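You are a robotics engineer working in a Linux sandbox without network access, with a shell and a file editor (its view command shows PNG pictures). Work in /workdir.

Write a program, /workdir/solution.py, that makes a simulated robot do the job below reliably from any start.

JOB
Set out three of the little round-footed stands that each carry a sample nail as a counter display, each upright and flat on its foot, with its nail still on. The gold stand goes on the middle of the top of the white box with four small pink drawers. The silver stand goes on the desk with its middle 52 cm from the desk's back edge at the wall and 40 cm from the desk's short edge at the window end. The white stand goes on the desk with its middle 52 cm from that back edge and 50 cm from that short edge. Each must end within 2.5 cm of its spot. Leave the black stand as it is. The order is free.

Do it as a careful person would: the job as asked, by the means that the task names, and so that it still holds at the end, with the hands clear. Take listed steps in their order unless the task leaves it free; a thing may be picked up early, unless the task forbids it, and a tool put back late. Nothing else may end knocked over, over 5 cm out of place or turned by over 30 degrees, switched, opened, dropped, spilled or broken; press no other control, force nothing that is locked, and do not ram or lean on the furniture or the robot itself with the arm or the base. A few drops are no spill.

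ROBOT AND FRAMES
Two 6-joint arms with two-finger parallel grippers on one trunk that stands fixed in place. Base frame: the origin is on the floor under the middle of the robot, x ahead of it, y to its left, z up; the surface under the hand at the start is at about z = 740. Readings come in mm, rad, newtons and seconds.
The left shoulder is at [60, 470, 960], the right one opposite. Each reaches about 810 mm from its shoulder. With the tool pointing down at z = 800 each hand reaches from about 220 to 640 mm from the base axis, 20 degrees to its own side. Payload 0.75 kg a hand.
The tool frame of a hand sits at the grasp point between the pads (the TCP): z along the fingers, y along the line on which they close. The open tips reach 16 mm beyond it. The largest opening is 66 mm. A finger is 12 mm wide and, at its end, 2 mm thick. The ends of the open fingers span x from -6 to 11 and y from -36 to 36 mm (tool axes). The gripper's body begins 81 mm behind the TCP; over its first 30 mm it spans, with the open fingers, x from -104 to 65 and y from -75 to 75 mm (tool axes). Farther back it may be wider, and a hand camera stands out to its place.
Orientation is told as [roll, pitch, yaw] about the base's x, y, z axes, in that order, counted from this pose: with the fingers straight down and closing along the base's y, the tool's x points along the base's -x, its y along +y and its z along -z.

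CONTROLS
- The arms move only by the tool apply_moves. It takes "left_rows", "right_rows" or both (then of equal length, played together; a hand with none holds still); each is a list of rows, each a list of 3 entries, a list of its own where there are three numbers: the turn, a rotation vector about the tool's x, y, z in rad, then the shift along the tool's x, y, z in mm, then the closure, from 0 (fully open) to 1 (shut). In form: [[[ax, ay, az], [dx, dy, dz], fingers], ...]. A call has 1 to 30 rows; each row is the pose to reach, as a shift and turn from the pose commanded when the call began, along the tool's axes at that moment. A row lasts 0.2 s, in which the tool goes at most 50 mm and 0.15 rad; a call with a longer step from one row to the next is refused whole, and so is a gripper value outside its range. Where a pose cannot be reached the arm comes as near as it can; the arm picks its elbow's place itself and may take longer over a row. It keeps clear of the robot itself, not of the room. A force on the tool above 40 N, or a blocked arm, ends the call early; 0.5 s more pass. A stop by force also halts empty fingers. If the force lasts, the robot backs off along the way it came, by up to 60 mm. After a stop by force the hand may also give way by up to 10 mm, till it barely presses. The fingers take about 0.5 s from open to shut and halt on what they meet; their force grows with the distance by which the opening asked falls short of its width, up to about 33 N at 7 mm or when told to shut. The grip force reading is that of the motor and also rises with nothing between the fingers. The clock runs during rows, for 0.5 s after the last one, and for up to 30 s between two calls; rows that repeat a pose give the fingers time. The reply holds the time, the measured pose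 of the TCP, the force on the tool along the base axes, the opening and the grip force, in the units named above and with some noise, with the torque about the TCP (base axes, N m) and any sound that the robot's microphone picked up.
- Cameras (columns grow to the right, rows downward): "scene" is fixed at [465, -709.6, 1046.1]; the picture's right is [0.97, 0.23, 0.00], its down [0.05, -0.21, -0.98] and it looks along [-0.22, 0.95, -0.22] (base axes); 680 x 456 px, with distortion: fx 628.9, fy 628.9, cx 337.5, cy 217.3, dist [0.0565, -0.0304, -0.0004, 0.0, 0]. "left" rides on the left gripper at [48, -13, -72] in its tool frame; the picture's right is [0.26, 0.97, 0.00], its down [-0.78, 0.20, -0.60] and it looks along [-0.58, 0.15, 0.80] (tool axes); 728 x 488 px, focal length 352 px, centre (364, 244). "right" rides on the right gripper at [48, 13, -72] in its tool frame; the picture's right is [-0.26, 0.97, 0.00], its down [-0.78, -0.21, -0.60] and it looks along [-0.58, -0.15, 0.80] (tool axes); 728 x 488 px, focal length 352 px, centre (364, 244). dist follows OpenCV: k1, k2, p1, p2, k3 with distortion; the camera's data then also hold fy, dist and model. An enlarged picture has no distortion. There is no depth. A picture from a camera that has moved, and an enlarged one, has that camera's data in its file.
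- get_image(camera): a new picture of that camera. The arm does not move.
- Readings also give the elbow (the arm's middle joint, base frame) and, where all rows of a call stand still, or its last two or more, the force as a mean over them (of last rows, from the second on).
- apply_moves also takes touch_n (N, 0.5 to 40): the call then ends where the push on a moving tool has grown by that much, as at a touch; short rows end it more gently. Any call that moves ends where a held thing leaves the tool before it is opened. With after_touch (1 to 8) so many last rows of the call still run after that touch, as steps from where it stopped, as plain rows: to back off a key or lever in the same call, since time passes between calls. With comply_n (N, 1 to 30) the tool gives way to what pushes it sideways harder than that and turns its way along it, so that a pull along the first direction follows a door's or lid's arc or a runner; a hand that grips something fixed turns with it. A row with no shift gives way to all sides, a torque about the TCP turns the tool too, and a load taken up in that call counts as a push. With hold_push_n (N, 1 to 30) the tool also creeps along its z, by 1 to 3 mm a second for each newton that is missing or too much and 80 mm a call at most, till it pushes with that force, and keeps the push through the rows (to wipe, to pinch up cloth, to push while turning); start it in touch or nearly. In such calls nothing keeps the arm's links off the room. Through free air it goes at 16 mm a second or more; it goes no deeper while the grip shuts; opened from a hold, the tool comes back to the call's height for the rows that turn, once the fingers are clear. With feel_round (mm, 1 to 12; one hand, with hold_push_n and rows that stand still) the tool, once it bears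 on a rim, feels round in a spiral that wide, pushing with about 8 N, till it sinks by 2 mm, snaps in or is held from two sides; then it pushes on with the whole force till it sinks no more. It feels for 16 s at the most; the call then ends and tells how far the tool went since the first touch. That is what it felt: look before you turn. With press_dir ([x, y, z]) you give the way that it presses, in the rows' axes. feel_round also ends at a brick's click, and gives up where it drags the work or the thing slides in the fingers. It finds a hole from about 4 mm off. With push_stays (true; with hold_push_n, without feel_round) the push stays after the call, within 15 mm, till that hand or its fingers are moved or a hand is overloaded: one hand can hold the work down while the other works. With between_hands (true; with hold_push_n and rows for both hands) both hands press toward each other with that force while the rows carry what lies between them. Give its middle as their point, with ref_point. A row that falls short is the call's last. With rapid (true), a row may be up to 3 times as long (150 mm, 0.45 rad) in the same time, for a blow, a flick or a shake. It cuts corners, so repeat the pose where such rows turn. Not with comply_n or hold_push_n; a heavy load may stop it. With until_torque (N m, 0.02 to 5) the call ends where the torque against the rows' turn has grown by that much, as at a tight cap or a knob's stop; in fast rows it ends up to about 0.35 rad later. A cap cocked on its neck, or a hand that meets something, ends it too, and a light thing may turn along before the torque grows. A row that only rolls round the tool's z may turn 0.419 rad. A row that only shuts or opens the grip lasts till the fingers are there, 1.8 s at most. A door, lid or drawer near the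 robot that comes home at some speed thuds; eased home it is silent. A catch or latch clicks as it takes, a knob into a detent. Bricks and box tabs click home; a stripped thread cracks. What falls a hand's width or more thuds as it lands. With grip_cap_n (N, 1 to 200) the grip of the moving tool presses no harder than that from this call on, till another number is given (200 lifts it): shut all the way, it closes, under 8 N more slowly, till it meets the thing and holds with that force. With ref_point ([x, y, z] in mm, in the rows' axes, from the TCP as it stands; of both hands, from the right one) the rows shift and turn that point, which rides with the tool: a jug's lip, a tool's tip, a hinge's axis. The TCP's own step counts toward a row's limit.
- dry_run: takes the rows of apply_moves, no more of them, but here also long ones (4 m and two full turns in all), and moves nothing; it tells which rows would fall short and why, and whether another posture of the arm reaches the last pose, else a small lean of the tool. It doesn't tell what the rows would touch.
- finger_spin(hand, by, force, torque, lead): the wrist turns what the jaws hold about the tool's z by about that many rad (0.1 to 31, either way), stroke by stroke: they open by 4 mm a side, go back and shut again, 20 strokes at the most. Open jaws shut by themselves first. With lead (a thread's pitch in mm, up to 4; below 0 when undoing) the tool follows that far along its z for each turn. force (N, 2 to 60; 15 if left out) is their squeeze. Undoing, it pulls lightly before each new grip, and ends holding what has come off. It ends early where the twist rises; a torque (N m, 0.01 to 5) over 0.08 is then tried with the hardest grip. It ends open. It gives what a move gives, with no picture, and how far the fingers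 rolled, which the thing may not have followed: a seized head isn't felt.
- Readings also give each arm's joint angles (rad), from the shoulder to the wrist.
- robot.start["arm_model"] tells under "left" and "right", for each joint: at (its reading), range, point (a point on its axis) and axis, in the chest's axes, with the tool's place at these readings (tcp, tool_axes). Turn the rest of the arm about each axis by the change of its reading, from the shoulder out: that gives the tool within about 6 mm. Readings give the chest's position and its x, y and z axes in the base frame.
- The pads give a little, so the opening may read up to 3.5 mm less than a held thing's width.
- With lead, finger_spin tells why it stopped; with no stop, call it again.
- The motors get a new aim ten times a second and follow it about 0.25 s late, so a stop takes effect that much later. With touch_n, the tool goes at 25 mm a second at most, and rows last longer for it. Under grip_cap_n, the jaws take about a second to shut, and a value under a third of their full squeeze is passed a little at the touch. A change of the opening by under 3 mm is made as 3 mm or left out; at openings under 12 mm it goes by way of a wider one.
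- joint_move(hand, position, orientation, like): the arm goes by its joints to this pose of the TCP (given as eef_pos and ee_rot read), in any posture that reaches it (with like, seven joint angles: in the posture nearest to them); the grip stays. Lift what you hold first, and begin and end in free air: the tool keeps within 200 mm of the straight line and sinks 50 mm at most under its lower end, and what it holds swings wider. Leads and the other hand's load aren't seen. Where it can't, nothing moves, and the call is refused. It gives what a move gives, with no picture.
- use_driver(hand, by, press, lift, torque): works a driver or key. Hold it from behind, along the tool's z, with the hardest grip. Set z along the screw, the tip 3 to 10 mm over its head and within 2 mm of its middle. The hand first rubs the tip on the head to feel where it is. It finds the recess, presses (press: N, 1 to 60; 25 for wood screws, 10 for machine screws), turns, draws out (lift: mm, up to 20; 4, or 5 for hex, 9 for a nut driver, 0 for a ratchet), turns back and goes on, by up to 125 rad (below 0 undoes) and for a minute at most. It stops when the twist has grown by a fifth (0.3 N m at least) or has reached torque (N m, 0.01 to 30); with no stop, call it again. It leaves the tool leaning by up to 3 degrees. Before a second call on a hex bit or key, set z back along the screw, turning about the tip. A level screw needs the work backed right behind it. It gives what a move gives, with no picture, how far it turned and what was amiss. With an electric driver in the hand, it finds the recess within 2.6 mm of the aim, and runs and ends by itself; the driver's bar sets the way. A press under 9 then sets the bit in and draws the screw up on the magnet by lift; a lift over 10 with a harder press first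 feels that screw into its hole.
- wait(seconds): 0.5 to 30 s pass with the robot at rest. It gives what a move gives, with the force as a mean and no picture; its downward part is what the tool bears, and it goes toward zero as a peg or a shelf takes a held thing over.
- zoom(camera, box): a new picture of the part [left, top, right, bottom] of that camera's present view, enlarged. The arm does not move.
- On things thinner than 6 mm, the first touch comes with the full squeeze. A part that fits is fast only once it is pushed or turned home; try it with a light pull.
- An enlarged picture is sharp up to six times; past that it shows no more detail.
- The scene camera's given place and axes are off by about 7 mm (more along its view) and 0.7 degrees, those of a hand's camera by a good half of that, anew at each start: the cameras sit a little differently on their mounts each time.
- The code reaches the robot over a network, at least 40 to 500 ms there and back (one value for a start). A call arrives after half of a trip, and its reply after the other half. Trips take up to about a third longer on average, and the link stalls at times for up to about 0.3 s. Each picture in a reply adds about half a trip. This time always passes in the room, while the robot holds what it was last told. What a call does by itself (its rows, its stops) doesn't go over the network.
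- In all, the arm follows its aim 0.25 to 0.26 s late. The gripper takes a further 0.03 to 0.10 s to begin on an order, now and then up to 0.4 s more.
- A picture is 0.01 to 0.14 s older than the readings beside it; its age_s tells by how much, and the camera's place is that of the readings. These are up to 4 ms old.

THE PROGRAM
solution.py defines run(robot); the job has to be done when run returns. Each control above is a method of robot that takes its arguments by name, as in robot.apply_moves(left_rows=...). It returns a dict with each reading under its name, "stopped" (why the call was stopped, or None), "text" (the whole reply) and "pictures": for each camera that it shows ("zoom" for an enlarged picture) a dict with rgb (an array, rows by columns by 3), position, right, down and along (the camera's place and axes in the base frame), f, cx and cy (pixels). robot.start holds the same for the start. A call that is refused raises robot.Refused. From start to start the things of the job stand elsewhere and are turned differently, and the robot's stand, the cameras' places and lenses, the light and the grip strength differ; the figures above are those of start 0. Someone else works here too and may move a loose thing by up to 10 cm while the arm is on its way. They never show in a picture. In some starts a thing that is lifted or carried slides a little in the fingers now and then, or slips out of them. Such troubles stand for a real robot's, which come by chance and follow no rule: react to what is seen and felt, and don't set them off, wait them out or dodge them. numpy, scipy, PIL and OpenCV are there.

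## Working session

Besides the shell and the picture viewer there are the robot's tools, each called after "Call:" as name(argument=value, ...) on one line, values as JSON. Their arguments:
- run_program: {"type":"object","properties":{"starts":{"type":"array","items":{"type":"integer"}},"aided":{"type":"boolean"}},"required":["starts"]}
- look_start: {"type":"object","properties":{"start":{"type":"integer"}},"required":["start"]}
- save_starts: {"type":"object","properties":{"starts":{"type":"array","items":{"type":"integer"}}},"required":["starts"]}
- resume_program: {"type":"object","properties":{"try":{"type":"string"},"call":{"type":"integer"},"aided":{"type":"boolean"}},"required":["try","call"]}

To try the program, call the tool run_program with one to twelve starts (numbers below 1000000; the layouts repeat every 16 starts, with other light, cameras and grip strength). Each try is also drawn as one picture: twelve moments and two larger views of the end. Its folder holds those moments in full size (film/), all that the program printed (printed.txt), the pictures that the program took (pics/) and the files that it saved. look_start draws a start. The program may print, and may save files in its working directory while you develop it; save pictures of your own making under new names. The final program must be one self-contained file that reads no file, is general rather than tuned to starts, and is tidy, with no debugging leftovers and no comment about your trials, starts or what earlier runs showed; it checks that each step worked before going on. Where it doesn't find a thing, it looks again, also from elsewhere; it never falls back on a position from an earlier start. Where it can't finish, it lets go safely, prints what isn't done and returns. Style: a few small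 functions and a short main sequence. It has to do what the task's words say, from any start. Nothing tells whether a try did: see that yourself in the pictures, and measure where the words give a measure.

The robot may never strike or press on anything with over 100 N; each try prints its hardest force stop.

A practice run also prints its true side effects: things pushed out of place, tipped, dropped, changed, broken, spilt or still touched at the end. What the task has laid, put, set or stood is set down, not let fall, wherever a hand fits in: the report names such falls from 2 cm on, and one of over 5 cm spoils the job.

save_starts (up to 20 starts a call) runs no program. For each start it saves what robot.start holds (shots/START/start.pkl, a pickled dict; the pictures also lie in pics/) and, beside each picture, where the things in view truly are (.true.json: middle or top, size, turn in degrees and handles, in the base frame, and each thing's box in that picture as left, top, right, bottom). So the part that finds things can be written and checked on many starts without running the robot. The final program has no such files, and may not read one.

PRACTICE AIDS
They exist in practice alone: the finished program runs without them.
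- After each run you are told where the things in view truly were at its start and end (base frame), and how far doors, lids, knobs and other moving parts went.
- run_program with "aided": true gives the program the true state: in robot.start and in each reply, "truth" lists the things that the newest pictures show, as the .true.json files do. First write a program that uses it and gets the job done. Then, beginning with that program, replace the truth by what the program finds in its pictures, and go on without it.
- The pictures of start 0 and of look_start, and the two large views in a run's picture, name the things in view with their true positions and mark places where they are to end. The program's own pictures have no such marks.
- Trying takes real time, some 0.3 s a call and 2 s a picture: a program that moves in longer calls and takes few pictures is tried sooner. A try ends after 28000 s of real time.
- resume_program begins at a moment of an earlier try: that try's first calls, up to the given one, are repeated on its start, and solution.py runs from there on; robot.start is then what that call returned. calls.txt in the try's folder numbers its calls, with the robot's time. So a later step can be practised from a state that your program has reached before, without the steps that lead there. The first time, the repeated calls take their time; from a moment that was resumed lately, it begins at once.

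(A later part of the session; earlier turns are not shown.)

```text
truly, at the end (base frame, mm): gold practice stand middle [528.0, 140.0, 852.0], turned -92.0 degrees; nail art organiser middle [529.0, 140.0, 785.0], turned 82.0 degrees; silver practice stand middle [530.0, 0.0, 761.0], turned -66.0 degrees; manicure desk top [655.0, -550.0, 740.0], turned -90.0 degrees; white practice stand middle [526.0, -99.0, 761.0], turned -87.0 degrees; used practice nail middle [410.0, -330.0, 782.0], turned -90.0 degrees; case catch middle [499.0, 283.0, 842.0], turned to 0.0 degrees (shut 0.0, open 90.0); black practice stand middle [410.0, -330.0, 761.0], turned -90.0 degrees; case lid middle [588.0, 325.0, 832.0], turned to -0.0 degrees (shut 0.0, open 100.0); natural practice nail middle [528.0, 140.0, 873.0], turned -92.0 degrees; cotton pad middle [550.0, -370.0, 741.0], its own corners [[513.0, -357.0, 741.0], [530.0, -404.0, 741.0], [587.0, -383.0, 741.0], [570.0, -336.0, 741.0]], 100% lying open; travel case middle [584.0, 325.0, 788.0], turned -90.0 degrees
truly, parts that move: case catch turns from 0 (shut) to 90 (open) degrees: 0 at the start, 0 to 0 on the way, 0 at the end; dispenser lid turns from 0 (shut) to 125 (open) degrees: 0 at the start, 0 to 0 on the way, 0 at the end; case lid turns from 0 (shut) to 100 (open) degrees: -0 at the start, -0 to -0 on the way, -0 at the end; sixty second key slides from 0 (shut) to 2 (open) mm: -0 at the start, -0 to -0 on the way, -0 at the end; thirty second key slides from 0 (shut) to 2 (open) mm: -0 at the start, -0 to -0 on the way, -0 at the end

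start 407: the program ran to its end; ended at 296 s after 212 calls; force stops 0; side effects: none; picture: runs/022_start407/film.png
truly, at the start (base frame, mm): gold practice stand middle [390.0, 40.0, 761.0], turned -90.0 degrees; nail art organiser middle [479.0, 198.0, 785.0], turned -129.0 degrees; silver practice stand middle [390.0, -60.0, 761.0], turned -90.0 degrees; manicure desk top [655.0, -500.0, 740.0], turned -90.0 degrees; white practice stand middle [410.0, -170.0, 761.0], turned -90.0 degrees; rough-edged practice nail middle [410.0, -170.0, 782.0], turned -90.0 degrees; used practice nail middle [410.0, -280.0, 782.0], turned -90.0 degrees; natural practice nail middle [390.0, -60.0, 782.0], turned -90.0 degrees; black practice stand middle [410.0, -280.0, 761.0], turned -90.0 degrees; natural practice nail middle [390.0, 40.0, 782.0], turned -90.0 degrees; pad dish middle [552.0, -200.0, 748.0], turned -90.0 degrees; cotton pad middle [552.0, -200.0, 745.0], its own corners [[518.0, -181.0, 745.0], [527.0, -230.0, 745.0], [586.0, -220.0, 745.0], [577.0, -170.0, 745.0]], 100% lying open; tape drawer middle [451.0, 168.0, 800.0], slid to 0.0 (shut 0.0, open 75.0); dispenser lid middle [664.0, -170.0, 838.0], turned to 0.0 degrees (shut 0.0, open 125.0); cotton pad middle [550.0, -320.0, 741.0], its own corners [[513.0, -307.0, 741.0], [530.0, -354.0, 741.0], [587.0, -333.0, 741.0], [570.0, -286.0, 741.0]], 100% lying open; dispenser pump head middle [665.0, -170.0, 786.0], turned -90.0 degrees
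truly, at the end (base frame, mm): gold practice stand middle [479.0, 193.0, 852.0], turned -92.0 degrees; nail art organiser middle [479.0, 198.0, 785.0], turned -129.0 degrees; silver practice stand middle [532.0, 45.0, 761.0], turned -22.0 degrees; manicure desk top [655.0, -500.0, 740.0], turned -90.0 degrees; white practice stand middle [536.0, -46.0, 761.0], turned -85.0 degrees; case catch middle [499.0, 333.0, 842.0], turned to 0.0 degrees (shut 0.0, open 90.0); used practice nail middle [410.0, -280.0, 782.0], turned -90.0 degrees; natural practice nail middle [479.0, 193.0, 873.0], turned -92.0 degrees; black practice stand middle [410.0, -280.0, 761.0], turned -90.0 degrees; tips drawer middle [502.0, 232.0, 800.0], slid to 0.0 (shut 0.0, open 75.0); tape drawer middle [451.0, 168.0, 800.0], slid to 0.0 (shut 0.0, open 75.0); case lid middle [588.0, 375.0, 832.0], turned to -0.0 degrees (shut 0.0, open 100.0); tools drawer middle [502.0, 232.0, 757.0], slid to 0.0 (shut 0.0, open 75.0); spare drawer middle [451.0, 168.0, 757.0], slid to 0.0 (shut 0.0, open 75.0); travel case middle [584.0, 375.0, 788.0], turned -90.0 degrees; cotton pad middle [550.0, -320.0, 741.0], its own corners [[513.0, -307.0, 741.0], [530.0, -354.0, 741.0], [587.0, -333.0, 741.0], [570.0, -286.0, 741.0]], 100% lying open
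truly, parts that move: tape drawer slides from 0 (shut) to 75 (open) mm: 0 at the start, 0 to 0 on the way, 0 at the end; dispenser lid turns from 0 (shut) to 125 (open) degrees: 0 at the start, 0 to 0 on the way, 0 at the end; spare drawer slides from 0 (shut) to 75 (open) mm: 0 at the start, 0 to 0 on the way, 0 at the end; tips drawer slides from 0 (shut) to 75 (open) mm: 0 at the start, 0 to 0 on the way, 0 at the end; case catch turns from 0 (shut) to 90 (open) degrees: 0 at the start, 0 to 0 on the way, 0 at the end; tools drawer slides from 0 (shut) to 75 (open) mm: 0 at the start, 0 to 0 on the way, 0 at the end; case lid turns from 0 (shut) to 100 (open) degrees: -0 at the start, -0 to -0 on the way, -0 at the end; sixty second key slides from 0 (shut) to 2 (open) mm: -0 at the start, -0 to -0 on the way, -0 at the end

start 408: the program ran to its end; ended at 265 s after 184 calls; force stops 0; side effects: none; picture: runs/022_start408/film.png
truly, at the start (base frame, mm): gold practice stand middle [290.0, 90.0, 761.0], turned -90.0 degrees; nail art organiser middle [421.0, 261.0, 785.0], turned 1.0 degrees; silver practice stand middle [290.0, -10.0, 761.0], turned -90.0 degrees; white practice stand middle [310.0, -120.0, 761.0], turned -90.0 degrees; case catch middle [399.0, 383.0, 842.0], turned to 0.0 degrees (shut 0.0, open 90.0); tips drawer middle [380.0, 257.0, 800.0], slid to 0.0 (shut 0.0, open 75.0); tape drawer middle [462.0, 258.0, 800.0], slid to 0.0 (shut 0.0, open 75.0); thirty second key middle [570.0, 293.0, 848.0], slid to -0.0 (shut 0.0, open 2.0); rough-edged practice nail middle [310.0, -120.0, 782.0], turned -90.0 degrees; sixty second key middle [570.0, 207.0, 848.0], slid to -0.0 (shut 0.0, open 2.0); case lid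 middle [488.0, 425.0, 832.0], turned to -0.0 degrees (shut 0.0, open 100.0); natural practice nail middle [290.0, -10.0, 782.0], turned -90.0 degrees; used practice nail middle [310.0, -230.0, 782.0], turned -90.0 degrees; tools drawer middle [380.0, 257.0, 757.0], slid to 0.0 (shut 0.0, open 75.0); spare drawer middle [462.0, 258.0, 757.0], slid to 0.0 (shut 0.0, open 75.0); dispenser lid middle [564.0, -120.0, 838.0], turned to 0.0 degrees (shut 0.0, open 125.0)
truly, at the end (base frame, mm): gold practice stand middle [422.0, 260.0, 852.0], turned -87.0 degrees; nail art organiser middle [421.0, 261.0, 785.0], turned 1.0 degrees; silver practice stand middle [435.0, 100.0, 761.0], turned -92.0 degrees; manicure desk top [555.0, -450.0, 740.0], turned -90.0 degrees; white practice stand middle [437.0, 4.0, 761.0], turned -88.0 degrees; case catch middle [399.0, 383.0, 842.0], turned to 0.0 degrees (shut 0.0, open 90.0); natural practice nail middle [422.0, 260.0, 873.0], turned -87.0 degrees; tips drawer middle [380.0, 257.0, 800.0], slid to 0.0 (shut 0.0, open 75.0); case lid middle [488.0, 425.0, 832.0], turned to -0.0 degrees (shut 0.0, open 100.0); used practice nail middle [310.0, -230.0, 782.0], turned -90.0 degrees; tools drawer middle [380.0, 257.0, 757.0], slid to 0.0 (shut 0.0, open 75.0); black practice stand middle [310.0, -230.0, 761.0], turned -90.0 degrees; tape drawer middle [462.0, 258.0, 800.0], slid to 0.0 (shut 0.0, open 75.0); travel case middle [484.0, 425.0, 788.0], turned -90.0 degrees; spare drawer middle [462.0, 258.0, 757.0], slid to 0.0 (shut 0.0, open 75.0); thirty second key middle [570.0, 293.0, 848.0], slid to -0.0 (shut 0.0, open 2.0)
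truly, parts that move: case catch turns from 0 (shut) to 90 (open) degrees: 0 at the start, 0 to 0 on the way, 0 at the end; tips drawer slides from 0 (shut) to 75 (open) mm: 0 at the start, 0 to 0 on the way, 0 at the end; tape drawer slides from 0 (shut) to 75 (open) mm: 0 at the start, 0 to 0 on the way, 0 at the end; thirty second key slides from 0 (shut) to 2 (open) mm: -0 at the start, -0 to -0 on the way, -0 at the end; sixty second key slides from 0 (shut) to 2 (open) mm: -0 at the start, -0 to -0 on the way, -0 at the end; case lid turns from 0 (shut) to 100 (open) degrees: -0 at the start, -0 to -0 on the way, -0 at the end; tools drawer slides from 0 (shut) to 75 (open) mm: 0 at the start, 0 to 0 on the way, 0 at the end; spare drawer slides from 0 (shut) to 75 (open) mm: 0 at the start, 0 to 0 on the way, 0 at the end

start 409: the program ran to its end; ended at 220 s after 167 calls; force stops 0; side effects: none; picture: runs/022_start409/film.png
truly, at the start (base frame, mm): gold practice stand middle [340.0, 40.0, 761.0], turned -90.0 degrees; nail art organiser middle [471.0, 202.0, 785.0], turned -67.0 degrees; silver practice stand middle [340.0, -60.0, 761.0], turned -90.0 degrees; white practice stand middle [360.0, -170.0, 761.0], turned -90.0 degrees; natural practice nail middle [340.0, 40.0, 782.0], turned -90.0 degrees; tips drawer middle [452.0, 239.0, 800.0], slid to 0.0 (shut 0.0, open 75.0); tape drawer middle [484.0, 163.0, 800.0], slid to 0.0 (shut 0.0, open 75.0); natural practice nail middle [340.0, -60.0, 782.0], turned -90.0 degrees; case catch middle [449.0, 333.0, 842.0], turned to 0.0 degrees (shut 0.0, open 90.0); rough-edged practice nail middle [360.0, -170.0, 782.0], turned -90.0 degrees; tools drawer middle [452.0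, 239.0, 757.0], slid to 0.0 (shut 0.0, open 75.0); spare drawer middle [484.0, 163.0, 757.0], slid to 0.0 (shut 0.0, open 75.0); used practice nail middle [360.0, -280.0, 782.0], turned -90.0 degrees; sixty second key middle [620.0, 157.0, 848.0], slid to -0.0 (shut 0.0, open 2.0); thirty second key middle [620.0, 243.0, 848.0], slid to -0.0 (shut 0.0, open 2.0); black practice stand middle [360.0, -280.0, 761.0], turned -90.0 degrees
truly, at the end (base frame, mm): gold practice stand middle [467.0, 201.0, 852.0], turned -91.0 degrees; nail art organiser middle [471.0, 202.0, 785.0], turned -67.0 degrees; silver practice stand middle [475.0, 52.0, 761.0], turned -53.0 degrees; manicure desk top [605.0, -500.0, 740.0], turned -90.0 degrees; white practice stand middle [470.0, -50.0, 761.0], turned -91.0 degrees; case catch middle [449.0, 333.0, 842.0], turned to 0.0 degrees (shut 0.0, open 90.0); used practice nail middle [360.0, -280.0, 782.0], turned -90.0 degrees; natural practice nail middle [467.0, 201.0, 873.0], turned -91.0 degrees; black practice stand middle [360.0, -280.0, 761.0], turned -90.0 degrees; tips drawer middle [452.0, 239.0, 800.0], slid to 0.0 (shut 0.0, open 75.0); case lid middle [538.0, 375.0, 832.0], turned to -0.0 degrees (shut 0.0, open 100.0); tools drawer middle [452.0, 239.0, 757.0], slid to 0.0 (shut 0.0, open 75.0); travel case middle [534.0, 375.0, 788.0], turned -90.0 degrees; cotton pad middle [500.0, -320.0, 741.0], its own corners [[463.0, -307.0, 741.0], [480.0, -354.0, 741.0], [537.0, -333.0, 741.0], [520.0, -286.0, 741.0]], 100% lying open; tape drawer middle [484.0, 163.0, 800.0], slid to 0.0 (shut 0.0, open 75.0); spare drawer middle [484.0, 163.0, 757.0], slid to 0.0 (shut 0.0, open 75.0)
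truly, parts that move: tips drawer slides from 0 (shut) to 75 (open) mm: 0 at the start, 0 to 0 on the way, 0 at the end; tape drawer slides from 0 (shut) to 75 (open) mm: 0 at the start, 0 to 0 on the way, 0 at the end; case catch turns from 0 (shut) to 90 (open) degrees: 0 at the start, 0 to 0 on the way, 0 at the end; tools drawer slides from 0 (shut) to 75 (open) mm: 0 at the start, 0 to 0 on the way, 0 at the end; spare drawer slides from 0 (shut) to 75 (open) mm: 0 at the start, 0 to 0 on the way, 0 at the end; sixty second key slides from 0 (shut) to 2 (open) mm: -0 at the start, -0 to -0 on the way, -0 at the end; thirty second key slides from 0 (shut) to 2 (open) mm: -0 at the start, -0 to -0 on the way, -0 at the end; case lid turns from 0 (shut) to 100 (open) degrees: -0 at the start, -0 to -0 on the way, -0 at the end

start 410: the program ran to its end; ended at 321 s after 209 calls; force stops 0; side effects: none; picture: runs/022_start410/film.png
truly, at the start (base frame, mm): gold practice stand middle [390.0, 40.0, 761.0], turned -90.0 degrees; nail art organiser middle [502.0, 181.0, 785.0], turned -86.0 degrees; silver practice stand middle [390.0, -60.0, 761.0], turned -90.0 degrees; manicure desk top [655.0, -500.0, 740.0], turned -90.0 degrees; white practice stand middle [410.0, -170.0, 761.0], turned -90.0 degrees; natural practice nail middle [390.0, -60.0, 782.0], turned -90.0 degrees; rough-edged practice nail middle [410.0, -170.0, 782.0], turned -90.0 degrees; natural practice nail middle [390.0, 40.0, 782.0], turned -90.0 degrees; used practice nail middle [410.0, -280.0, 782.0], turned -90.0 degrees; black practice stand middle [410.0, -280.0, 761.0], turned -90.0 degrees; pad dish middle [552.0, -200.0, 748.0], turned -90.0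 degrees; cotton pad middle [552.0, -200.0, 745.0], its own corners [[518.0, -181.0, 745.0], [527.0, -230.0, 745.0], [586.0, -220.0, 745.0], [577.0, -170.0, 745.0]], 100% lying open; tape drawer middle [502.0, 140.0, 800.0], slid to 0.0 (shut 0.0, open 75.0); dispenser lid middle [664.0, -170.0, 838.0], turned to 0.0 degrees (shut 0.0, open 125.0); tips drawer middle [496.0, 222.0, 800.0], slid to 0.0 (shut 0.0, open 75.0); dispenser pump head middle [665.0, -170.0, 786.0], turned -90.0 degrees
truly, at the end (base frame, mm): gold practice stand middle [503.0, 181.0, 852.0], turned -90.0 degrees; nail art organiser middle [502.0, 181.0, 785.0], turned -86.0 degrees; silver practice stand middle [527.0, 50.0, 761.0], turned -40.0 degrees; manicure desk top [655.0, -500.0, 740.0], turned -90.0 degrees; white practice stand middle [521.0, -45.0, 761.0], turned -87.0 degrees; case catch middle [499.0, 333.0, 842.0], turned to 0.0 degrees (shut 0.0, open 90.0); used practice nail middle [410.0, -280.0, 782.0], turned -90.0 degrees; black practice stand middle [410.0, -280.0, 761.0], turned -90.0 degrees; natural practice nail middle [503.0, 181.0, 873.0], turned -90.0 degrees; tips drawer middle [496.0, 222.0, 800.0], slid to 0.0 (shut 0.0, open 75.0); case lid middle [588.0, 375.0, 832.0], turned to -0.0 degrees (shut 0.0, open 100.0); tools drawer middle [496.0, 222.0, 757.0], slid to 0.0 (shut 0.0, open 75.0); travel case middle [584.0, 375.0, 788.0], turned -90.0 degrees; tape drawer middle [502.0, 140.0, 800.0], slid to 0.0 (shut 0.0, open 75.0); cotton pad middle [550.0, -320.0, 741.0], its own corners [[513.0, -307.0, 741.0], [530.0, -354.0, 741.0], [587.0, -333.0, 741.0], [570.0, -286.0, 741.0]], 100% lying open
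truly, parts that move: tape drawer slides from 0 (shut) to 75 (open) mm: 0 at the start, 0 to 0 on the way, 0 at the end; dispenser lid turns from 0 (shut) to 125 (open) degrees: 0 at the start, 0 to 0 on the way, 0 at the end; tips drawer slides from 0 (shut) to 75 (open) mm: 0 at the start, 0 to 0 on the way, 0 at the end; case catch turns from 0 (shut) to 90 (open) degrees: 0 at the start, 0 to 0 on the way, 0 at the end; spare drawer slides from 0 (shut) to 75 (open) mm: 0 at the start, 0 to 0 on the way, 0 at the end; tools drawer slides from 0 (shut) to 75 (open) mm: 0 at the start, 0 to 0 on the way, 0 at the end; case lid turns from 0 (shut) to 100 (open) degrees: -0 at the start, -0 to -0 on the way, -0 at the end; sixty second key slides from 0 (shut) to 2 (open) mm: -0 at the start, -0 to -0 on the way, -0 at the end

start 411: the program ran to its end; ended at 242 s after 173 calls; force stops 0; side effects: none; picture: runs/022_start411/film.png
truly, at the start (base frame, mm): gold practice stand middle [290.0, 40.0, 761.0], turned -90.0 degrees; nail art organiser middle [428.0, 167.0, 785.0], turned -174.0 degrees; silver practice stand middle [290.0, -60.0, 761.0], turned -90.0 degrees; manicure desk top [555.0, -500.0, 740.0], turned -90.0 degrees; white practice stand middle [310.0, -170.0, 761.0], turned -90.0 degrees; rough-edged practice nail middle [310.0, -170.0, 782.0], turned -90.0 degrees; natural practice nail middle [290.0, -60.0, 782.0], turned -90.0 degrees; used practice nail middle [310.0, -280.0, 782.0], turned -90.0 degrees; natural practice nail middle [290.0, 40.0, 782.0], turned -90.0 degrees; pad dish middle [452.0, -200.0, 748.0], turned -90.0 degrees; dispenser lid middle [564.0, -170.0, 838.0], turned to 0.0 degrees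 (shut 0.0, open 125.0); cotton pad middle [452.0, -200.0, 745.0], its own corners [[418.0, -181.0, 745.0], [427.0, -230.0, 745.0], [486.0, -219.0, 745.0], [477.0, -170.0, 745.0]], 100% lying open; black practice stand middle [310.0, -280.0, 761.0], turned -90.0 degrees; dispenser pump head middle [565.0, -170.0, 786.0], turned -90.0 degrees; tape drawer middle [387.0, 166.0, 800.0], slid to 0.0 (shut 0.0, open 75.0); pink gel polish brush cap middle [560.0, -80.0, 778.0], turned -107.0 degrees
truly, at the end (base frame, mm): gold practice stand middle [424.0, 162.0, 852.0], turned -86.0 degrees; nail art organiser middle [428.0, 167.0, 785.0], turned -174.0 degrees; silver practice stand middle [431.0, 50.0, 761.0], turned -41.0 degrees; manicure desk top [555.0, -500.0, 740.0], turned -90.0 degrees; white practice stand middle [432.0, -45.0, 761.0], turned -95.0 degrees; case catch middle [399.0, 333.0, 842.0], turned to 0.0 degrees (shut 0.0, open 90.0); used practice nail middle [310.0, -280.0, 782.0], turned -90.0 degrees; case lid middle [488.0, 375.0, 832.0], turned to -0.0 degrees (shut 0.0, open 100.0); black practice stand middle [310.0, -280.0, 761.0], turned -90.0 degrees; natural practice nail middle [424.0, 162.0, 873.0], turned -86.0 degrees; travel case middle [483.0, 375.0, 788.0], turned -90.0 degrees; tape drawer middle [387.0, 166.0, 800.0], slid to 0.0 (shut 0.0, open 75.0); cotton pad middle [450.0, -320.0, 741.0], its own corners [[413.0, -307.0, 741.0], [430.0, -354.0, 741.0], [487.0, -333.0, 741.0], [470.0, -286.0, 741.0]], 100% lying open; spare drawer middle [387.0, 166.0, 757.0], slid to 0.0 (shut 0.0, open 75.0); tips drawer middle [469.0, 175.0, 800.0], slid to 0.0 (shut 0.0, open 75.0); thirty second key middle [570.0, 243.0, 848.0], slid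 to -0.0 (shut 0.0, open 2.0)
truly, parts that move: dispenser lid turns from 0 (shut) to 125 (open) degrees: 0 at the start, 0 to 0 on the way, 0 at the end; tape drawer slides from 0 (shut) to 75 (open) mm: 0 at the start, 0 to 0 on the way, 0 at the end; spare drawer slides from 0 (shut) to 75 (open) mm: 0 at the start, 0 to 0 on the way, 0 at the end; case catch turns from 0 (shut) to 90 (open) degrees: 0 at the start, 0 to 0 on the way, 0 at the end; tips drawer slides from 0 (shut) to 75 (open) mm: 0 at the start, 0 to 0 on the way, 0 at the end; tools drawer slides from 0 (shut) to 75 (open) mm: 0 at the start, 0 to 0 on the way, 0 at the end; case lid turns from 0 (shut) to 100 (open) degrees: -0 at the start, -0 to -0 on the way, -0 at the end; thirty second key slides from 0 (shut) to 2 (open) mm: -0 at the start, -0 to -0 on the way, -0 at the end
```

```bash
cd /workdir && cat dev/main.py | sed -n 1,480p
```

```text
"""Set the gold, silver and white nail stands out as a counter display.

The left hand's camera surveys the desk; the desk's own edges set its axes right.
Each stand is taken by the bulb of its stem under the eye of a hand camera, carried
low and set down by feel. A new survey then checks it and shows what is left to do.
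Lengths are in mm, in the base frame.
"""
from collections import namedtuple
from contextlib import contextmanager
from itertools import product

import cv2
import numpy as np
from scipy.spatial.transform import Rotation

DESK_SPOTS = {"silver": (520, 400), "white": (520, 500)}  # from the back edge, from the window end
ORDER = "silver", "white", "gold"
CLOSE_ENOUGH = 10, 13, 14, 15, 16, 17, 18  # for a stand that has been tried 0, 1, 2, ... times
CLEAR_FIT = 0.28  # a nail or box that fits its outline less well is looked at again from elsewhere

DESK_Z = 740.0
WALL_SHADOW = 7  # the wood's colour fades out this far short of the back edge
BOX_SIZE = np.array([167.0, 112.0, 91.0])
STAND_RADIUS, STAND_HEIGHT, BULB_HEIGHT, NAIL_HEIGHT = 22, 47, 28.5, 45.5
# Rings of a stand: height, radius, first and last bearing from the side that faces the camera, marks.
FOOT_ARCS = [(0.5, 22, -85, 85, 16), (5.3, 22, -70, 70, 10), (5, 21.8, 95, 150, 7), (5, 21.8, -150, -95, 7)]
STEM_ARCS = [(12.4, 8.3, -90, 90, 7), (19.6, 4.5, -50, 50, 3), (27.8, 7.6, -105, 105, 10), (36.5, 3.8, 0, 0, 0)]

UP = np.array([0.0, 0.0, 1.0])
FLAT = np.array([1.0, 1.0, 0.0])
FINGERS_DOWN = np.diag([-1.0, 1.0, -1.0])
PAD = np.array([3.0, 0.0, 4.0])  # middle of the pads, tool frame
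APPROACH = np.array([-0.2, 0.0, 1.0])  # the way in to a stand, tool frame
WIDE_OPEN, WORK_OPENING, GRIP_FORCE = 66, 48, 15  # open fingers must not be able to pinch a foot
ARM_LENGTH, HAND_LENGTH, WRIST_REACH, WRIST_TURN = 606, 200, 560, 100
PLAIN_POSTURE = [0.0, -0.5, 0.0, 2.1, 0.0, 1.5, 0.0]  # elbow up, fingers down, no twist
TRUNK_FRONT, TRUNK_TOP = 177, 840
TRAVEL_Z = DESK_Z + 215
# Where the left hand surveys from: place and yaw; and the leans that sweep its camera over the desk.
VIEWPOINTS = [((210, 110, 1140), -4), ((230, 50, 1090), 2), ((215, 170, 1170), -10), ((215, 60, 1130), -13)]
EDGE_LEAN, SWEEP = -4, [(22, 0), (22, -16), (14, -16), (6, -16), (-3, -16)]


class Trouble(Exception):
    """A step did not work out."""


@contextmanager
def attempt():
    """Report what goes wrong in a step, and go on after it."""
    try:
        yield
    except Trouble as trouble:
        note("TROUBLE", str(trouble))
        print(f"Trouble: {trouble}.")


def with_retry(step, *arguments):
    with attempt():
        return step(*arguments)
    return step(*arguments)


Colour = namedtuple("Colour", "name shade")
Stand = namedtuple("Stand", "foot yaw nail_fit colour")
Scene = namedtuple("Scene", "corner box stands")
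Plan = namedtuple("Plan", "arm pick place")


# ---- Numerical helpers ----

def unit(v):
    return v / np.linalg.norm(v, axis=-1, keepdims=True)


def heading(angle):
    return np.stack([np.cos(angle), np.sin(angle), np.zeros_like(angle)], -1)


def circle(radius):
    return radius * heading(np.linspace(0, 2 * np.pi, 36, endpoint=False))


def apart(a, b):
    """Distance in the plane of the desk."""
    return np.linalg.norm(a[..., :2] - b[..., :2], axis=-1)


def attitude(yaw, lean):
    """Tool axes for a yaw and an outward lean of the fingers, in degrees."""
    return Rotation.from_euler("xyz", [0, -lean, yaw], degrees=True).as_matrix() @ FINGERS_DOWN


def between(first, last, share):
    """Tool axes part of the way from the first to the last."""
    return Rotation.from_rotvec(share * Rotation.from_matrix(last @ first.T).as_rotvec()).as_matrix() @ first


def grid(*axes):
    return np.stack(np.meshgrid(*axes, indexing="ij"), -1).reshape(-1, len(axes))


def around(guess, spread, count=3000):
    return guess + np.random.default_rng(0).uniform(-1, 1, (count, len(spread))) * spread


def in_chunks(score, rows):
    return np.concatenate([score(part) for part in np.array_split(rows, len(rows) // 4000 + 1)])


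def maximise(score, guesses, rounds=30, size=200):
    """Breed the best of the guessed rows, within their bounds; return the best row and its score."""
    rng = np.random.default_rng(0)
    values, low, high = in_chunks(score, guesses), guesses.min(0), guesses.max(0)
    for _ in range(rounds):
        keep = np.argsort(-values)[:size // 4]
        a, b, c = guesses[rng.choice(keep, (3, size))]
        fresh = np.clip(a + rng.uniform(0.05, 0.8, (size, 1)) * (b - c), low, high)
        guesses, values = np.vstack([guesses[keep], fresh]), np.r_[values[keep], score(fresh)]
    return guesses[values.argmax()], values.max()


# ---- Pictures; pixel places and directions are complex numbers, column + 1j * row ----

def smooth(channel, blur=1.5):
    return cv2.GaussianBlur(channel, (0, 0), blur)


def gradient(channel, blur):
    rows, columns = np.gradient(smooth(channel, blur))
    return columns + 1j * rows


def local_peak(size, blur):
    return cv2.dilate(np.float32(size), np.ones((2 * round(1.5 * blur) + 1,) * 2))


def sample(field, pixels):
    """Field values at a table of pixel places; zero outside the picture."""
    if np.iscomplexobj(field):
        return sample(field.real, pixels) + 1j * sample(field.imag, pixels)
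    return cv2.remap(np.float32(field), np.float32(pixels.real), np.float32(pixels.imag), cv2.INTER_LINEAR)


class View:
    """A hand camera's picture, with its place and axes."""

    def __init__(self, picture, tcp):
        self.rgb, self.tcp = np.float32(picture["rgb"]), tcp
        self.f, self.centre = picture["f"], complex(picture["cx"] - 0.5, picture["cy"] - 0.5)
        self.pos = np.array(picture["position"], float)
        self.axes = np.array([picture["right"], picture["down"], picture["along"]], float)
        self.turned = np.eye(3)
        red, green, blue = np.log(self.rgb + 15).transpose(2, 0, 1)
        self.light, self.warmth, self.pinkness = (red + green + blue) / 3, red - blue, (red + blue) / 2 - green
        self.free = np.pad(np.ones(np.subtract(red.shape, 6), np.float32), 3)

    def project(self, points):
        seen = (points - self.pos) @ self.axes.T
        return self.centre + self.f * (seen[..., 0] + 1j * seen[..., 1]) / np.maximum(seen[..., 2], 1)

    def turn(self, axes):
        """Turn the camera about the grasp point so that these axes become the base's."""
        self.axes, self.turned = self.axes @ axes, self.turned @ axes
        self.pos = self.tcp + (self.pos - self.tcp) @ axes

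    def hide(self, points):
        pixels = self.project(points)
        hull = cv2.convexHull(np.int32(np.c_[pixels.real, pixels.imag]))
        cv2.fillConvexPoly(self.free, hull, 0)
        cv2.polylines(self.free, [hull], True, 0, round(self.f / 25))

    def values(self, channel, points):
        """The channel at those of the points that are in sight."""
        pixels = self.project(points)[None]
        seen = sample(self.free, pixels) > 0.99
        return sample(channel, pixels)[seen] if seen.any() else np.zeros(1)

    def edges(self, blur):
        """Edge strength (0 to 1) whose phase is twice the direction across the edge."""
        field = gradient(self.light, blur) ** 2 + (2.5 * gradient(self.warmth, blur)) ** 2
        return self.free * field / (local_peak(abs(field), blur) + (0.012 / blur) ** 2)

    def match(self, edges, points, tangents):
        """How well each outline point lies on an edge that runs along its tangent (-1 to 1)."""
        pixels = self.project(points)
        along = self.project(points + tangents) - pixels
        return -(sample(edges, pixels) * np.exp(-2j * np.angle(along))).real


def finger_edges(side, opening):
    """Corners of a finger's silhouette in the tool frame, from its root round the tip and back."""
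    corners = np.array([[22.6, 24.8, -49], [7.1, 3.9, 16], [7.1, 0, 16], [-2.1, 0, 16], [-27.7, 6.8, -59],
                        [-10, 40, -75]])
    return (corners + [0, opening / 2, 0]) * [1, side, 1]


def camera_seat(view, tool, opening):
    """How far the camera truly sits from its given place (tool axes), and how well the open fingers then fit."""
    points, outward = [], []
    for side in (-1, 1):
        root, tip, inner, lower, lower_root, _ = finger_edges(side, opening) @ tool.T + view.tcp
        for start, end, share, count in (tip, root, 0.4, 12), (inner, lower, 1, 6), (lower, lower_root, 0.4, 12):
            line = np.linspace(start, start + share * (end - start), count + 2)[1:-1]
            pixels = view.project(line)
            normal = 1j * (pixels[-1] - pixels[0])
            inside = view.project((tip + root + lower + lower_root) / 4) - pixels[0]
            points += list(line)
            outward += [-normal / abs(normal) * np.sign((inside / normal).real)] * count

    def score(shifts):
        pixels = view.project(np.array(points) - (shifts @ tool.T)[:, None])
        return (sample(slope, pixels) * np.conj(outward)).real.mean(1)

    seat = np.zeros(3)
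    for blur, spread, count in (3, 16, 30000), (1.5, 2, 1000):
        slope = gradient(view.light, blur)
        slope /= local_peak(abs(slope), blur) + 0.2 / blur
        seat, fit = maximise(score, around(seat, [spread] * 3, count))
    return seat, fit


# ---- The desk ----

def desk_colour(view):
    """Typical light and warmth of the desk's wood in this view."""
    wood = grid(np.arange(240, 600, 10), np.arange(-350, 350, 10), [DESK_Z])
    return [np.median(view.values(channel, wood)) for channel in (view.light, view.warmth)]


def border_fields(view, blur):
    """Steps onto the desk: from something darker, and from something greyer."""
    light, warmth = desk_colour(view)
    vivid = (smooth(view.warmth) > warmth + 0.3) | (smooth(view.light) < light - 1.1)
    brighter, warmer = gradient(np.exp(view.light - light), blur), gradient(view.warmth, blur)
    brighter /= local_peak(abs(brighter), blur) + 0.12 / blur
    warmer *= (1 - local_peak(vivid, 1.5 * blur)) / (local_peak(abs(warmer), blur) + 0.025 / blur)
    return view.free * brighter, view.free * warmer


def border_support(view, fields, lines, inward):
    """Share of each line's points that lie on a step onto the desk."""
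    pixels = view.project(lines)
    normal = 1j * np.gradient(pixels, axis=-1)
    normal *= np.sign(((view.project(lines + inward) - pixels) * normal.conj()).real)
    return np.max([(sample(field, pixels) * np.exp(-1j * np.angle(normal))).real for field in fields], 0).mean(-1)


def find_border(view, fields, inward, span, place, spread, skew):
    """Best straight border with the desk on this side; returns the plane of sight to it and its support."""
    axis = np.argmax(np.abs(inward))

    def lines(rows):
        points = np.full((len(rows), 120, 3), DESK_Z)
        points[..., 1 - axis] = np.linspace(*span, 120)
        points[..., axis] = rows[:, :1] + rows[:, 1:] * np.linspace(-1, 1, 120)
        return points

    best, support = maximise(lambda rows: border_support(view, fields, lines(rows), inward),
                             around([place, 0], [spread, skew]), rounds=15)
    return unit(np.cross(*(lines(best[None])[0, [0, -1]] - view.pos))), support


def find_corner(view):
    """Set the view right by the desk's front, back and window-end edges; return the corner of the last two."""
    front, back, end, depth = 220, 1100, 450, 260
    limits = (170, 70), (380, 130), (250, 35)
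    for blur in 3, 2, 1.3:
        brighter, warmer = border_fields(view, blur)
        either = [brighter, warmer] if blur < 3 else [brighter]
        planes, support = zip(find_border(view, [brighter], [1, 0, 0], (end - 600, end), front, *limits[0]),
                              find_border(view, [warmer], [-1, 0, 0], (end - 600, end), back, *limits[1]),
                              find_border(view, either, [0, -1, 0], (front, front + depth), end, *limits[2]))
        y = unit(np.cross(planes[0], planes[1]))
        x = unit(np.cross(y, planes[2]))
        x, y = x * np.sign(x[0]), y * np.sign(y[1])
        axes = np.c_[x, y, np.cross(x, y)]
        view.turn(axes)
        if not Rotation.from_matrix(view.turned).magnitude() < 0.2:
            return None
        front, back, end = [view.pos[k] + n[2] * (view.pos[2] - DESK_Z) / n[k]
                            for n, k in zip(planes @ axes, (0, 0, 1))]
        limits, depth = ((8, 8), (20, 20), (25, 25)), back - front
    note("corner", [front, back, end], support, Rotation.from_matrix(view.turned).as_rotvec(degrees=True))
    return np.array([back, end, DESK_Z]) if np.all(np.greater(support, [0.17, 0.2, 0.14])) else None


def work_area(corner, step):
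    """The x and y values over the front half of the desk, where the hands reach."""
    return np.arange(TRUNK_FRONT, corner[0] - 410, step), np.arange(-450, corner[1], step)


def align(view, corner):
    """Turn the view a little, so that the desk's edges run from the known corner."""
    steps = np.linspace(0, 1, 120)[:, None]
    back, end = corner - steps * [0, 600, 0], corner - steps * [800, 0, 0]

    def score(rows):
        turns = Rotation.from_rotvec(-rows, degrees=True).as_matrix()
        return (border_support(view, [warmer], view.tcp + (back - view.tcp) @ turns, [-1, 0, 0])
                + border_support(view, [brighter, warmer], view.tcp + (end - view.tcp) @ turns, [0, -1, 0])
                - 0.02 * (rows ** 2).sum(1))

    brighter, warmer = border_fields(view, 1.5)
    best, _ = maximise(score, around(np.zeros(3), [2, 2, 2], 1500), rounds=12)
    note("align", best, _)
    view.turn(Rotation.from_rotvec(best, degrees=True).as_matrix())


# ---- The box; a box is x, y, z of the middle of its top, and its yaw ----

def box_points(boxes, spots):
    """Places of spots (-1 to 1 along both sides) on the tops of these boxes."""
    along, across = (spots * BOX_SIZE[:2] / 2).T[..., None]
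    return boxes[:, None, :3] + along * heading(boxes[:, 3:]) + across * heading(boxes[:, 3:] + np.pi / 2)


def beyond_box(box, points):
    """How far the points lie beyond the box's ends, sides and top; below zero within."""
    local = (points - box[:3]) @ Rotation.from_rotvec(box[3] * UP).as_matrix()
    return np.concatenate([abs(local[..., :2]) - BOX_SIZE[:2] / 2, local[..., 2:]], -1)


def box_score(view, blur):
    """A score for box tops: a bright outline round a plain face."""
    steps = np.linspace(-0.92, 0.92, 12)
    rim = np.vstack([grid([-1, 1], steps), grid([-1, 1], steps)[:, ::-1]])
    onward = rim + 0.01 * np.trunc(rim[:, ::-1]) * [1, -1]
    face = grid(np.linspace(-0.86, 0.86, 8), np.linspace(-0.8, 0.8, 5))
    slope = gradient(view.light - view.pinkness, blur)
    slope *= view.free / (local_peak(abs(slope), blur) + 0.02 / blur)
    not_gold = view.free * (1 - local_peak(view.warmth - 2 * view.pinkness > 0.8, 3))

    def score(boxes):
        pixels = view.project(box_points(boxes, face))
        weights = sample(not_gold, pixels) + 1e-6
        flaws = 3 * np.maximum(sample(view.pinkness, pixels) - 0.06, 0)
        for values in sample(view.light, pixels), 3 * sample(view.warmth, pixels):
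            flaws += abs(values - np.average(values, 1, weights)[:, None])
        pixels = view.project(box_points(boxes, rim))
        inward = (sample(slope, pixels) * np.exp(-1j * np.angle(view.project(box_points(boxes, onward)) - pixels))).imag
        sides = (inward * abs(inward)).reshape(len(boxes), 4, -1).mean(2)
        return np.sort(sides) @ [0.3, 0.4, 0.2, 0.1] - np.average(flaws, 1, weights)

    return score


def find_box(view, corner):
    guesses = grid(*work_area(corner, 14), [DESK_Z + BOX_SIZE[2]], np.arange(0, 3.3, 0.15))
    box, fit = maximise(box_score(view, 5), guesses, rounds=8)
    for blur, spread in (4, [8, 8, 0, 0.1]), (2, [4, 4, 0, 0.04]):
        box, fit = maximise(box_score(view, blur), around(box, spread, 800), rounds=10)
    note("box", box, fit)
    return box, fit


def edge_near(view, spot):
    """Whether the surface round the spot shows a step in shade or colour, as at the box's edge; seams do not count."""
    shade = cv2.morphologyEx(smooth(view.light, 1), cv2.MORPH_CLOSE, np.ones((15, 15)))
    patch = spot + grid(np.arange(-32, 33), np.arange(-32, 33), [0])
    clear = 1 - local_peak(1 - view.free, 7)
    in_shade, in_colour = [np.percentile(view.values(clear * abs(steps), patch[apart(patch, spot) < 32]), 98)
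                           for steps in (gradient(shade, 1.5) - gradient(shade, 4), gradient(view.warmth, 3))]
    note("STEP", 1000 * in_shade, 1000 * in_colour, spot)
    return in_shade > 0.011 or in_colour > 0.008


# ---- The stands ----

def arc_marks(arcs):
    """Rows of height, radius and bearing along the arcs."""
    return np.array([(z, r, bearing) for z, r, *sweep in arcs for bearing in np.radians(np.linspace(*sweep))])


def stem_marks(ray):
    """Marks where a line of sight grazes the stem."""
    marks = []
    for (z0, r0, *_), (z1, r1, *_) in zip(STEM_ARCS, STEM_ARCS[1:]):
        graze = (r1 - r0) / (z1 - z0) * ray[2] / np.hypot(*ray[:2])
        if abs(graze) < 0.45:
            marks += [(z0 + t * (z1 - z0), r0 + t * (r1 - r0), side * np.arccos(graze))
                      for t in (0.2, 0.5, 0.8) for side in (-1, 1)]
    return np.reshape(marks, (-1, 3))


def stand_outline(view, marks, feet, ups=UP[None]):
    """Points and tangents of the marks on stands with these foot middles and axes."""
    feet, ups = feet[:, None], unit(ups)[:, None]
    side = unit(np.cross(ups, view.pos - feet))
    front = np.cross(side, ups)
    height, radius, bearing = marks.T[..., None]
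    cos, sin = np.cos(bearing), np.sin(bearing)
    return feet + height * ups + radius * (cos * front + sin * side), 0.1 * (cos * side - sin * front)


def colour_of(view, foot):
    """Colour of a stand's foot, judged against what lies round it; it has no name if it is none of theirs."""
    x, y, _ = view.pos - foot
    on, off = foot + 9 * UP + 15 * heading(np.arctan2(y, x) + np.linspace(-2, 2, 31)), foot + circle(36)
    light, warmth = [view.values(channel, on) - np.median(view.values(channel, off))
                     for channel in (smooth(view.light, 1), smooth(view.warmth, 1))]
    shade = np.percentile(light, [50, 80]).mean()
    glitter = abs(np.diff(light, 2)).sum() / len(light)
    glaring = np.median(view.values(view.rgb.min(2), on)) > 240
    signs = {"gold": np.median(warmth) > 0.35, "black": shade < -1.05, "silver": glitter > 0.06,
             "white": glaring or np.median(light) - 2 * np.median(warmth) > 0.04}
    return Colour(next((name for name in signs if signs[name]), None), shade)


def fit_stand(view, foot, across, deep):
    """Foot middle and axis of the stand, sought so far beside and above or below this place; and how well it fits."""
    ray = unit(view.pos - foot)
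    marks = np.vstack([arc_marks(FOOT_ARCS + STEM_ARCS), stem_marks(ray)])
    millimetre = view.f / np.linalg.norm(view.pos - foot)

    def best(guesses, edges):
        def score(rows):
            unlikely = 2 * (rows[:, 3:5] ** 2).sum(1) + 0.00015 * (rows[:, 2] - foot[2]) ** 2
            return view.match(edges, *stand_outline(view, marks, rows[:, :3], rows[:, 3:])).mean(1) - unlikely

        return maximise(score, guesses, rounds=40)

    guesses = around(np.r_[foot, UP], [across, across, deep, deep / 250, deep / 250, 0], 5000 + 25 * across ** 2)
    rough, _ = best(guesses, view.edges(millimetre))
    along_ray = rough + np.linspace(-0.8, 0.8, 10000)[:, None] * np.r_[deep * ray, 0, 0, 0]
    pose, fit = best(around(along_ray, [2.5, 2.5, min(deep, 1.5), 0.1, 0.1, 0], 10000), view.edges(1.5))
    return pose[:3], unit(pose[3:]), fit


def fit_nail(view, top):
    """Direction of the nail about this point, and how well its outline fits."""
    along, across = (np.sign(circle(1)) * abs(circle(1)) ** 0.6).T[:2, :, None]
    edges = view.edges(1.5)

    def score(rows):
        points = (rows[:, None, :3] + 13 * along * (heading(rows[:, 3:]) + 0.14 * UP)
                  + 7 * across * heading(rows[:, 3:] + np.pi / 2))
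        tangents = 0.02 * (np.roll(points, -1, 1) - np.roll(points, 1, 1))
        return np.average(view.match(edges, points, tangents), 1, np.linalg.norm(tangents, axis=-1))

    best, fit = maximise(score, around([*top, 0], [2, 2, 1, np.pi]))
    return best[3], fit


def likely_feet(view, corner, box, count=10):
    """Places on the desk and the box that look most like the foot of a stand, best first."""
    edges, marks = view.edges(1.2), arc_marks(FOOT_ARCS)
    feet = grid(*work_area(corner, 3), [DESK_Z])
    feet[beyond_box(box, feet).max(1) < 0, 2] = box[2]
    values = in_chunks(lambda part: view.match(edges, *stand_outline(view, marks, part)).mean(1), feet)
    for _ in range(count):
        foot, likeness = feet[values.argmax()], values.max()
        values[apart(feet, foot) < 30] = -1
        if len(view.values(view.light, foot + grid([-18, 18], [-18, 18], [0, STAND_HEIGHT]))) >= 7:
            yield foot, likeness


def by_name(sightings):
    """Of each stand the sighting that shows its nail best. Of the two glossy stands, the darker is the black one."""
    distinct = []
    for stand in sorted(sightings, key=lambda stand: -stand.nail_fit):
        if all(apart(stand.foot, other.foot) > 35 for other in distinct):
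            distinct.append(stand)
    stands = {stand.colour.name: stand for stand in reversed(distinct)}
    glossy = [stand for stand in distinct if stand.colour.name in ("black", "silver")][:2]
    if len(glossy) == 2:
        stands["black"], stands["silver"] = sorted(glossy, key=lambda stand: stand.colour.shade)
    return stands


def settled(stand):
    return stand.nail_fit > CLEAR_FIT or stand.colour.name == "black"


def find_stands(arm, view, corner, box, sightings):
    """Enlarge the likely places in this view that are not yet settled, and add the upright stands seen there."""
    for guess, likeness in likely_feet(view, corner, box):
        name = colour_of(view, guess).name
        sought = name and not {name, "silver"} <= set(by_name(sightings))
        known = any(apart(guess, stand.foot) < 35 for stand in sightings if settled(stand))
```

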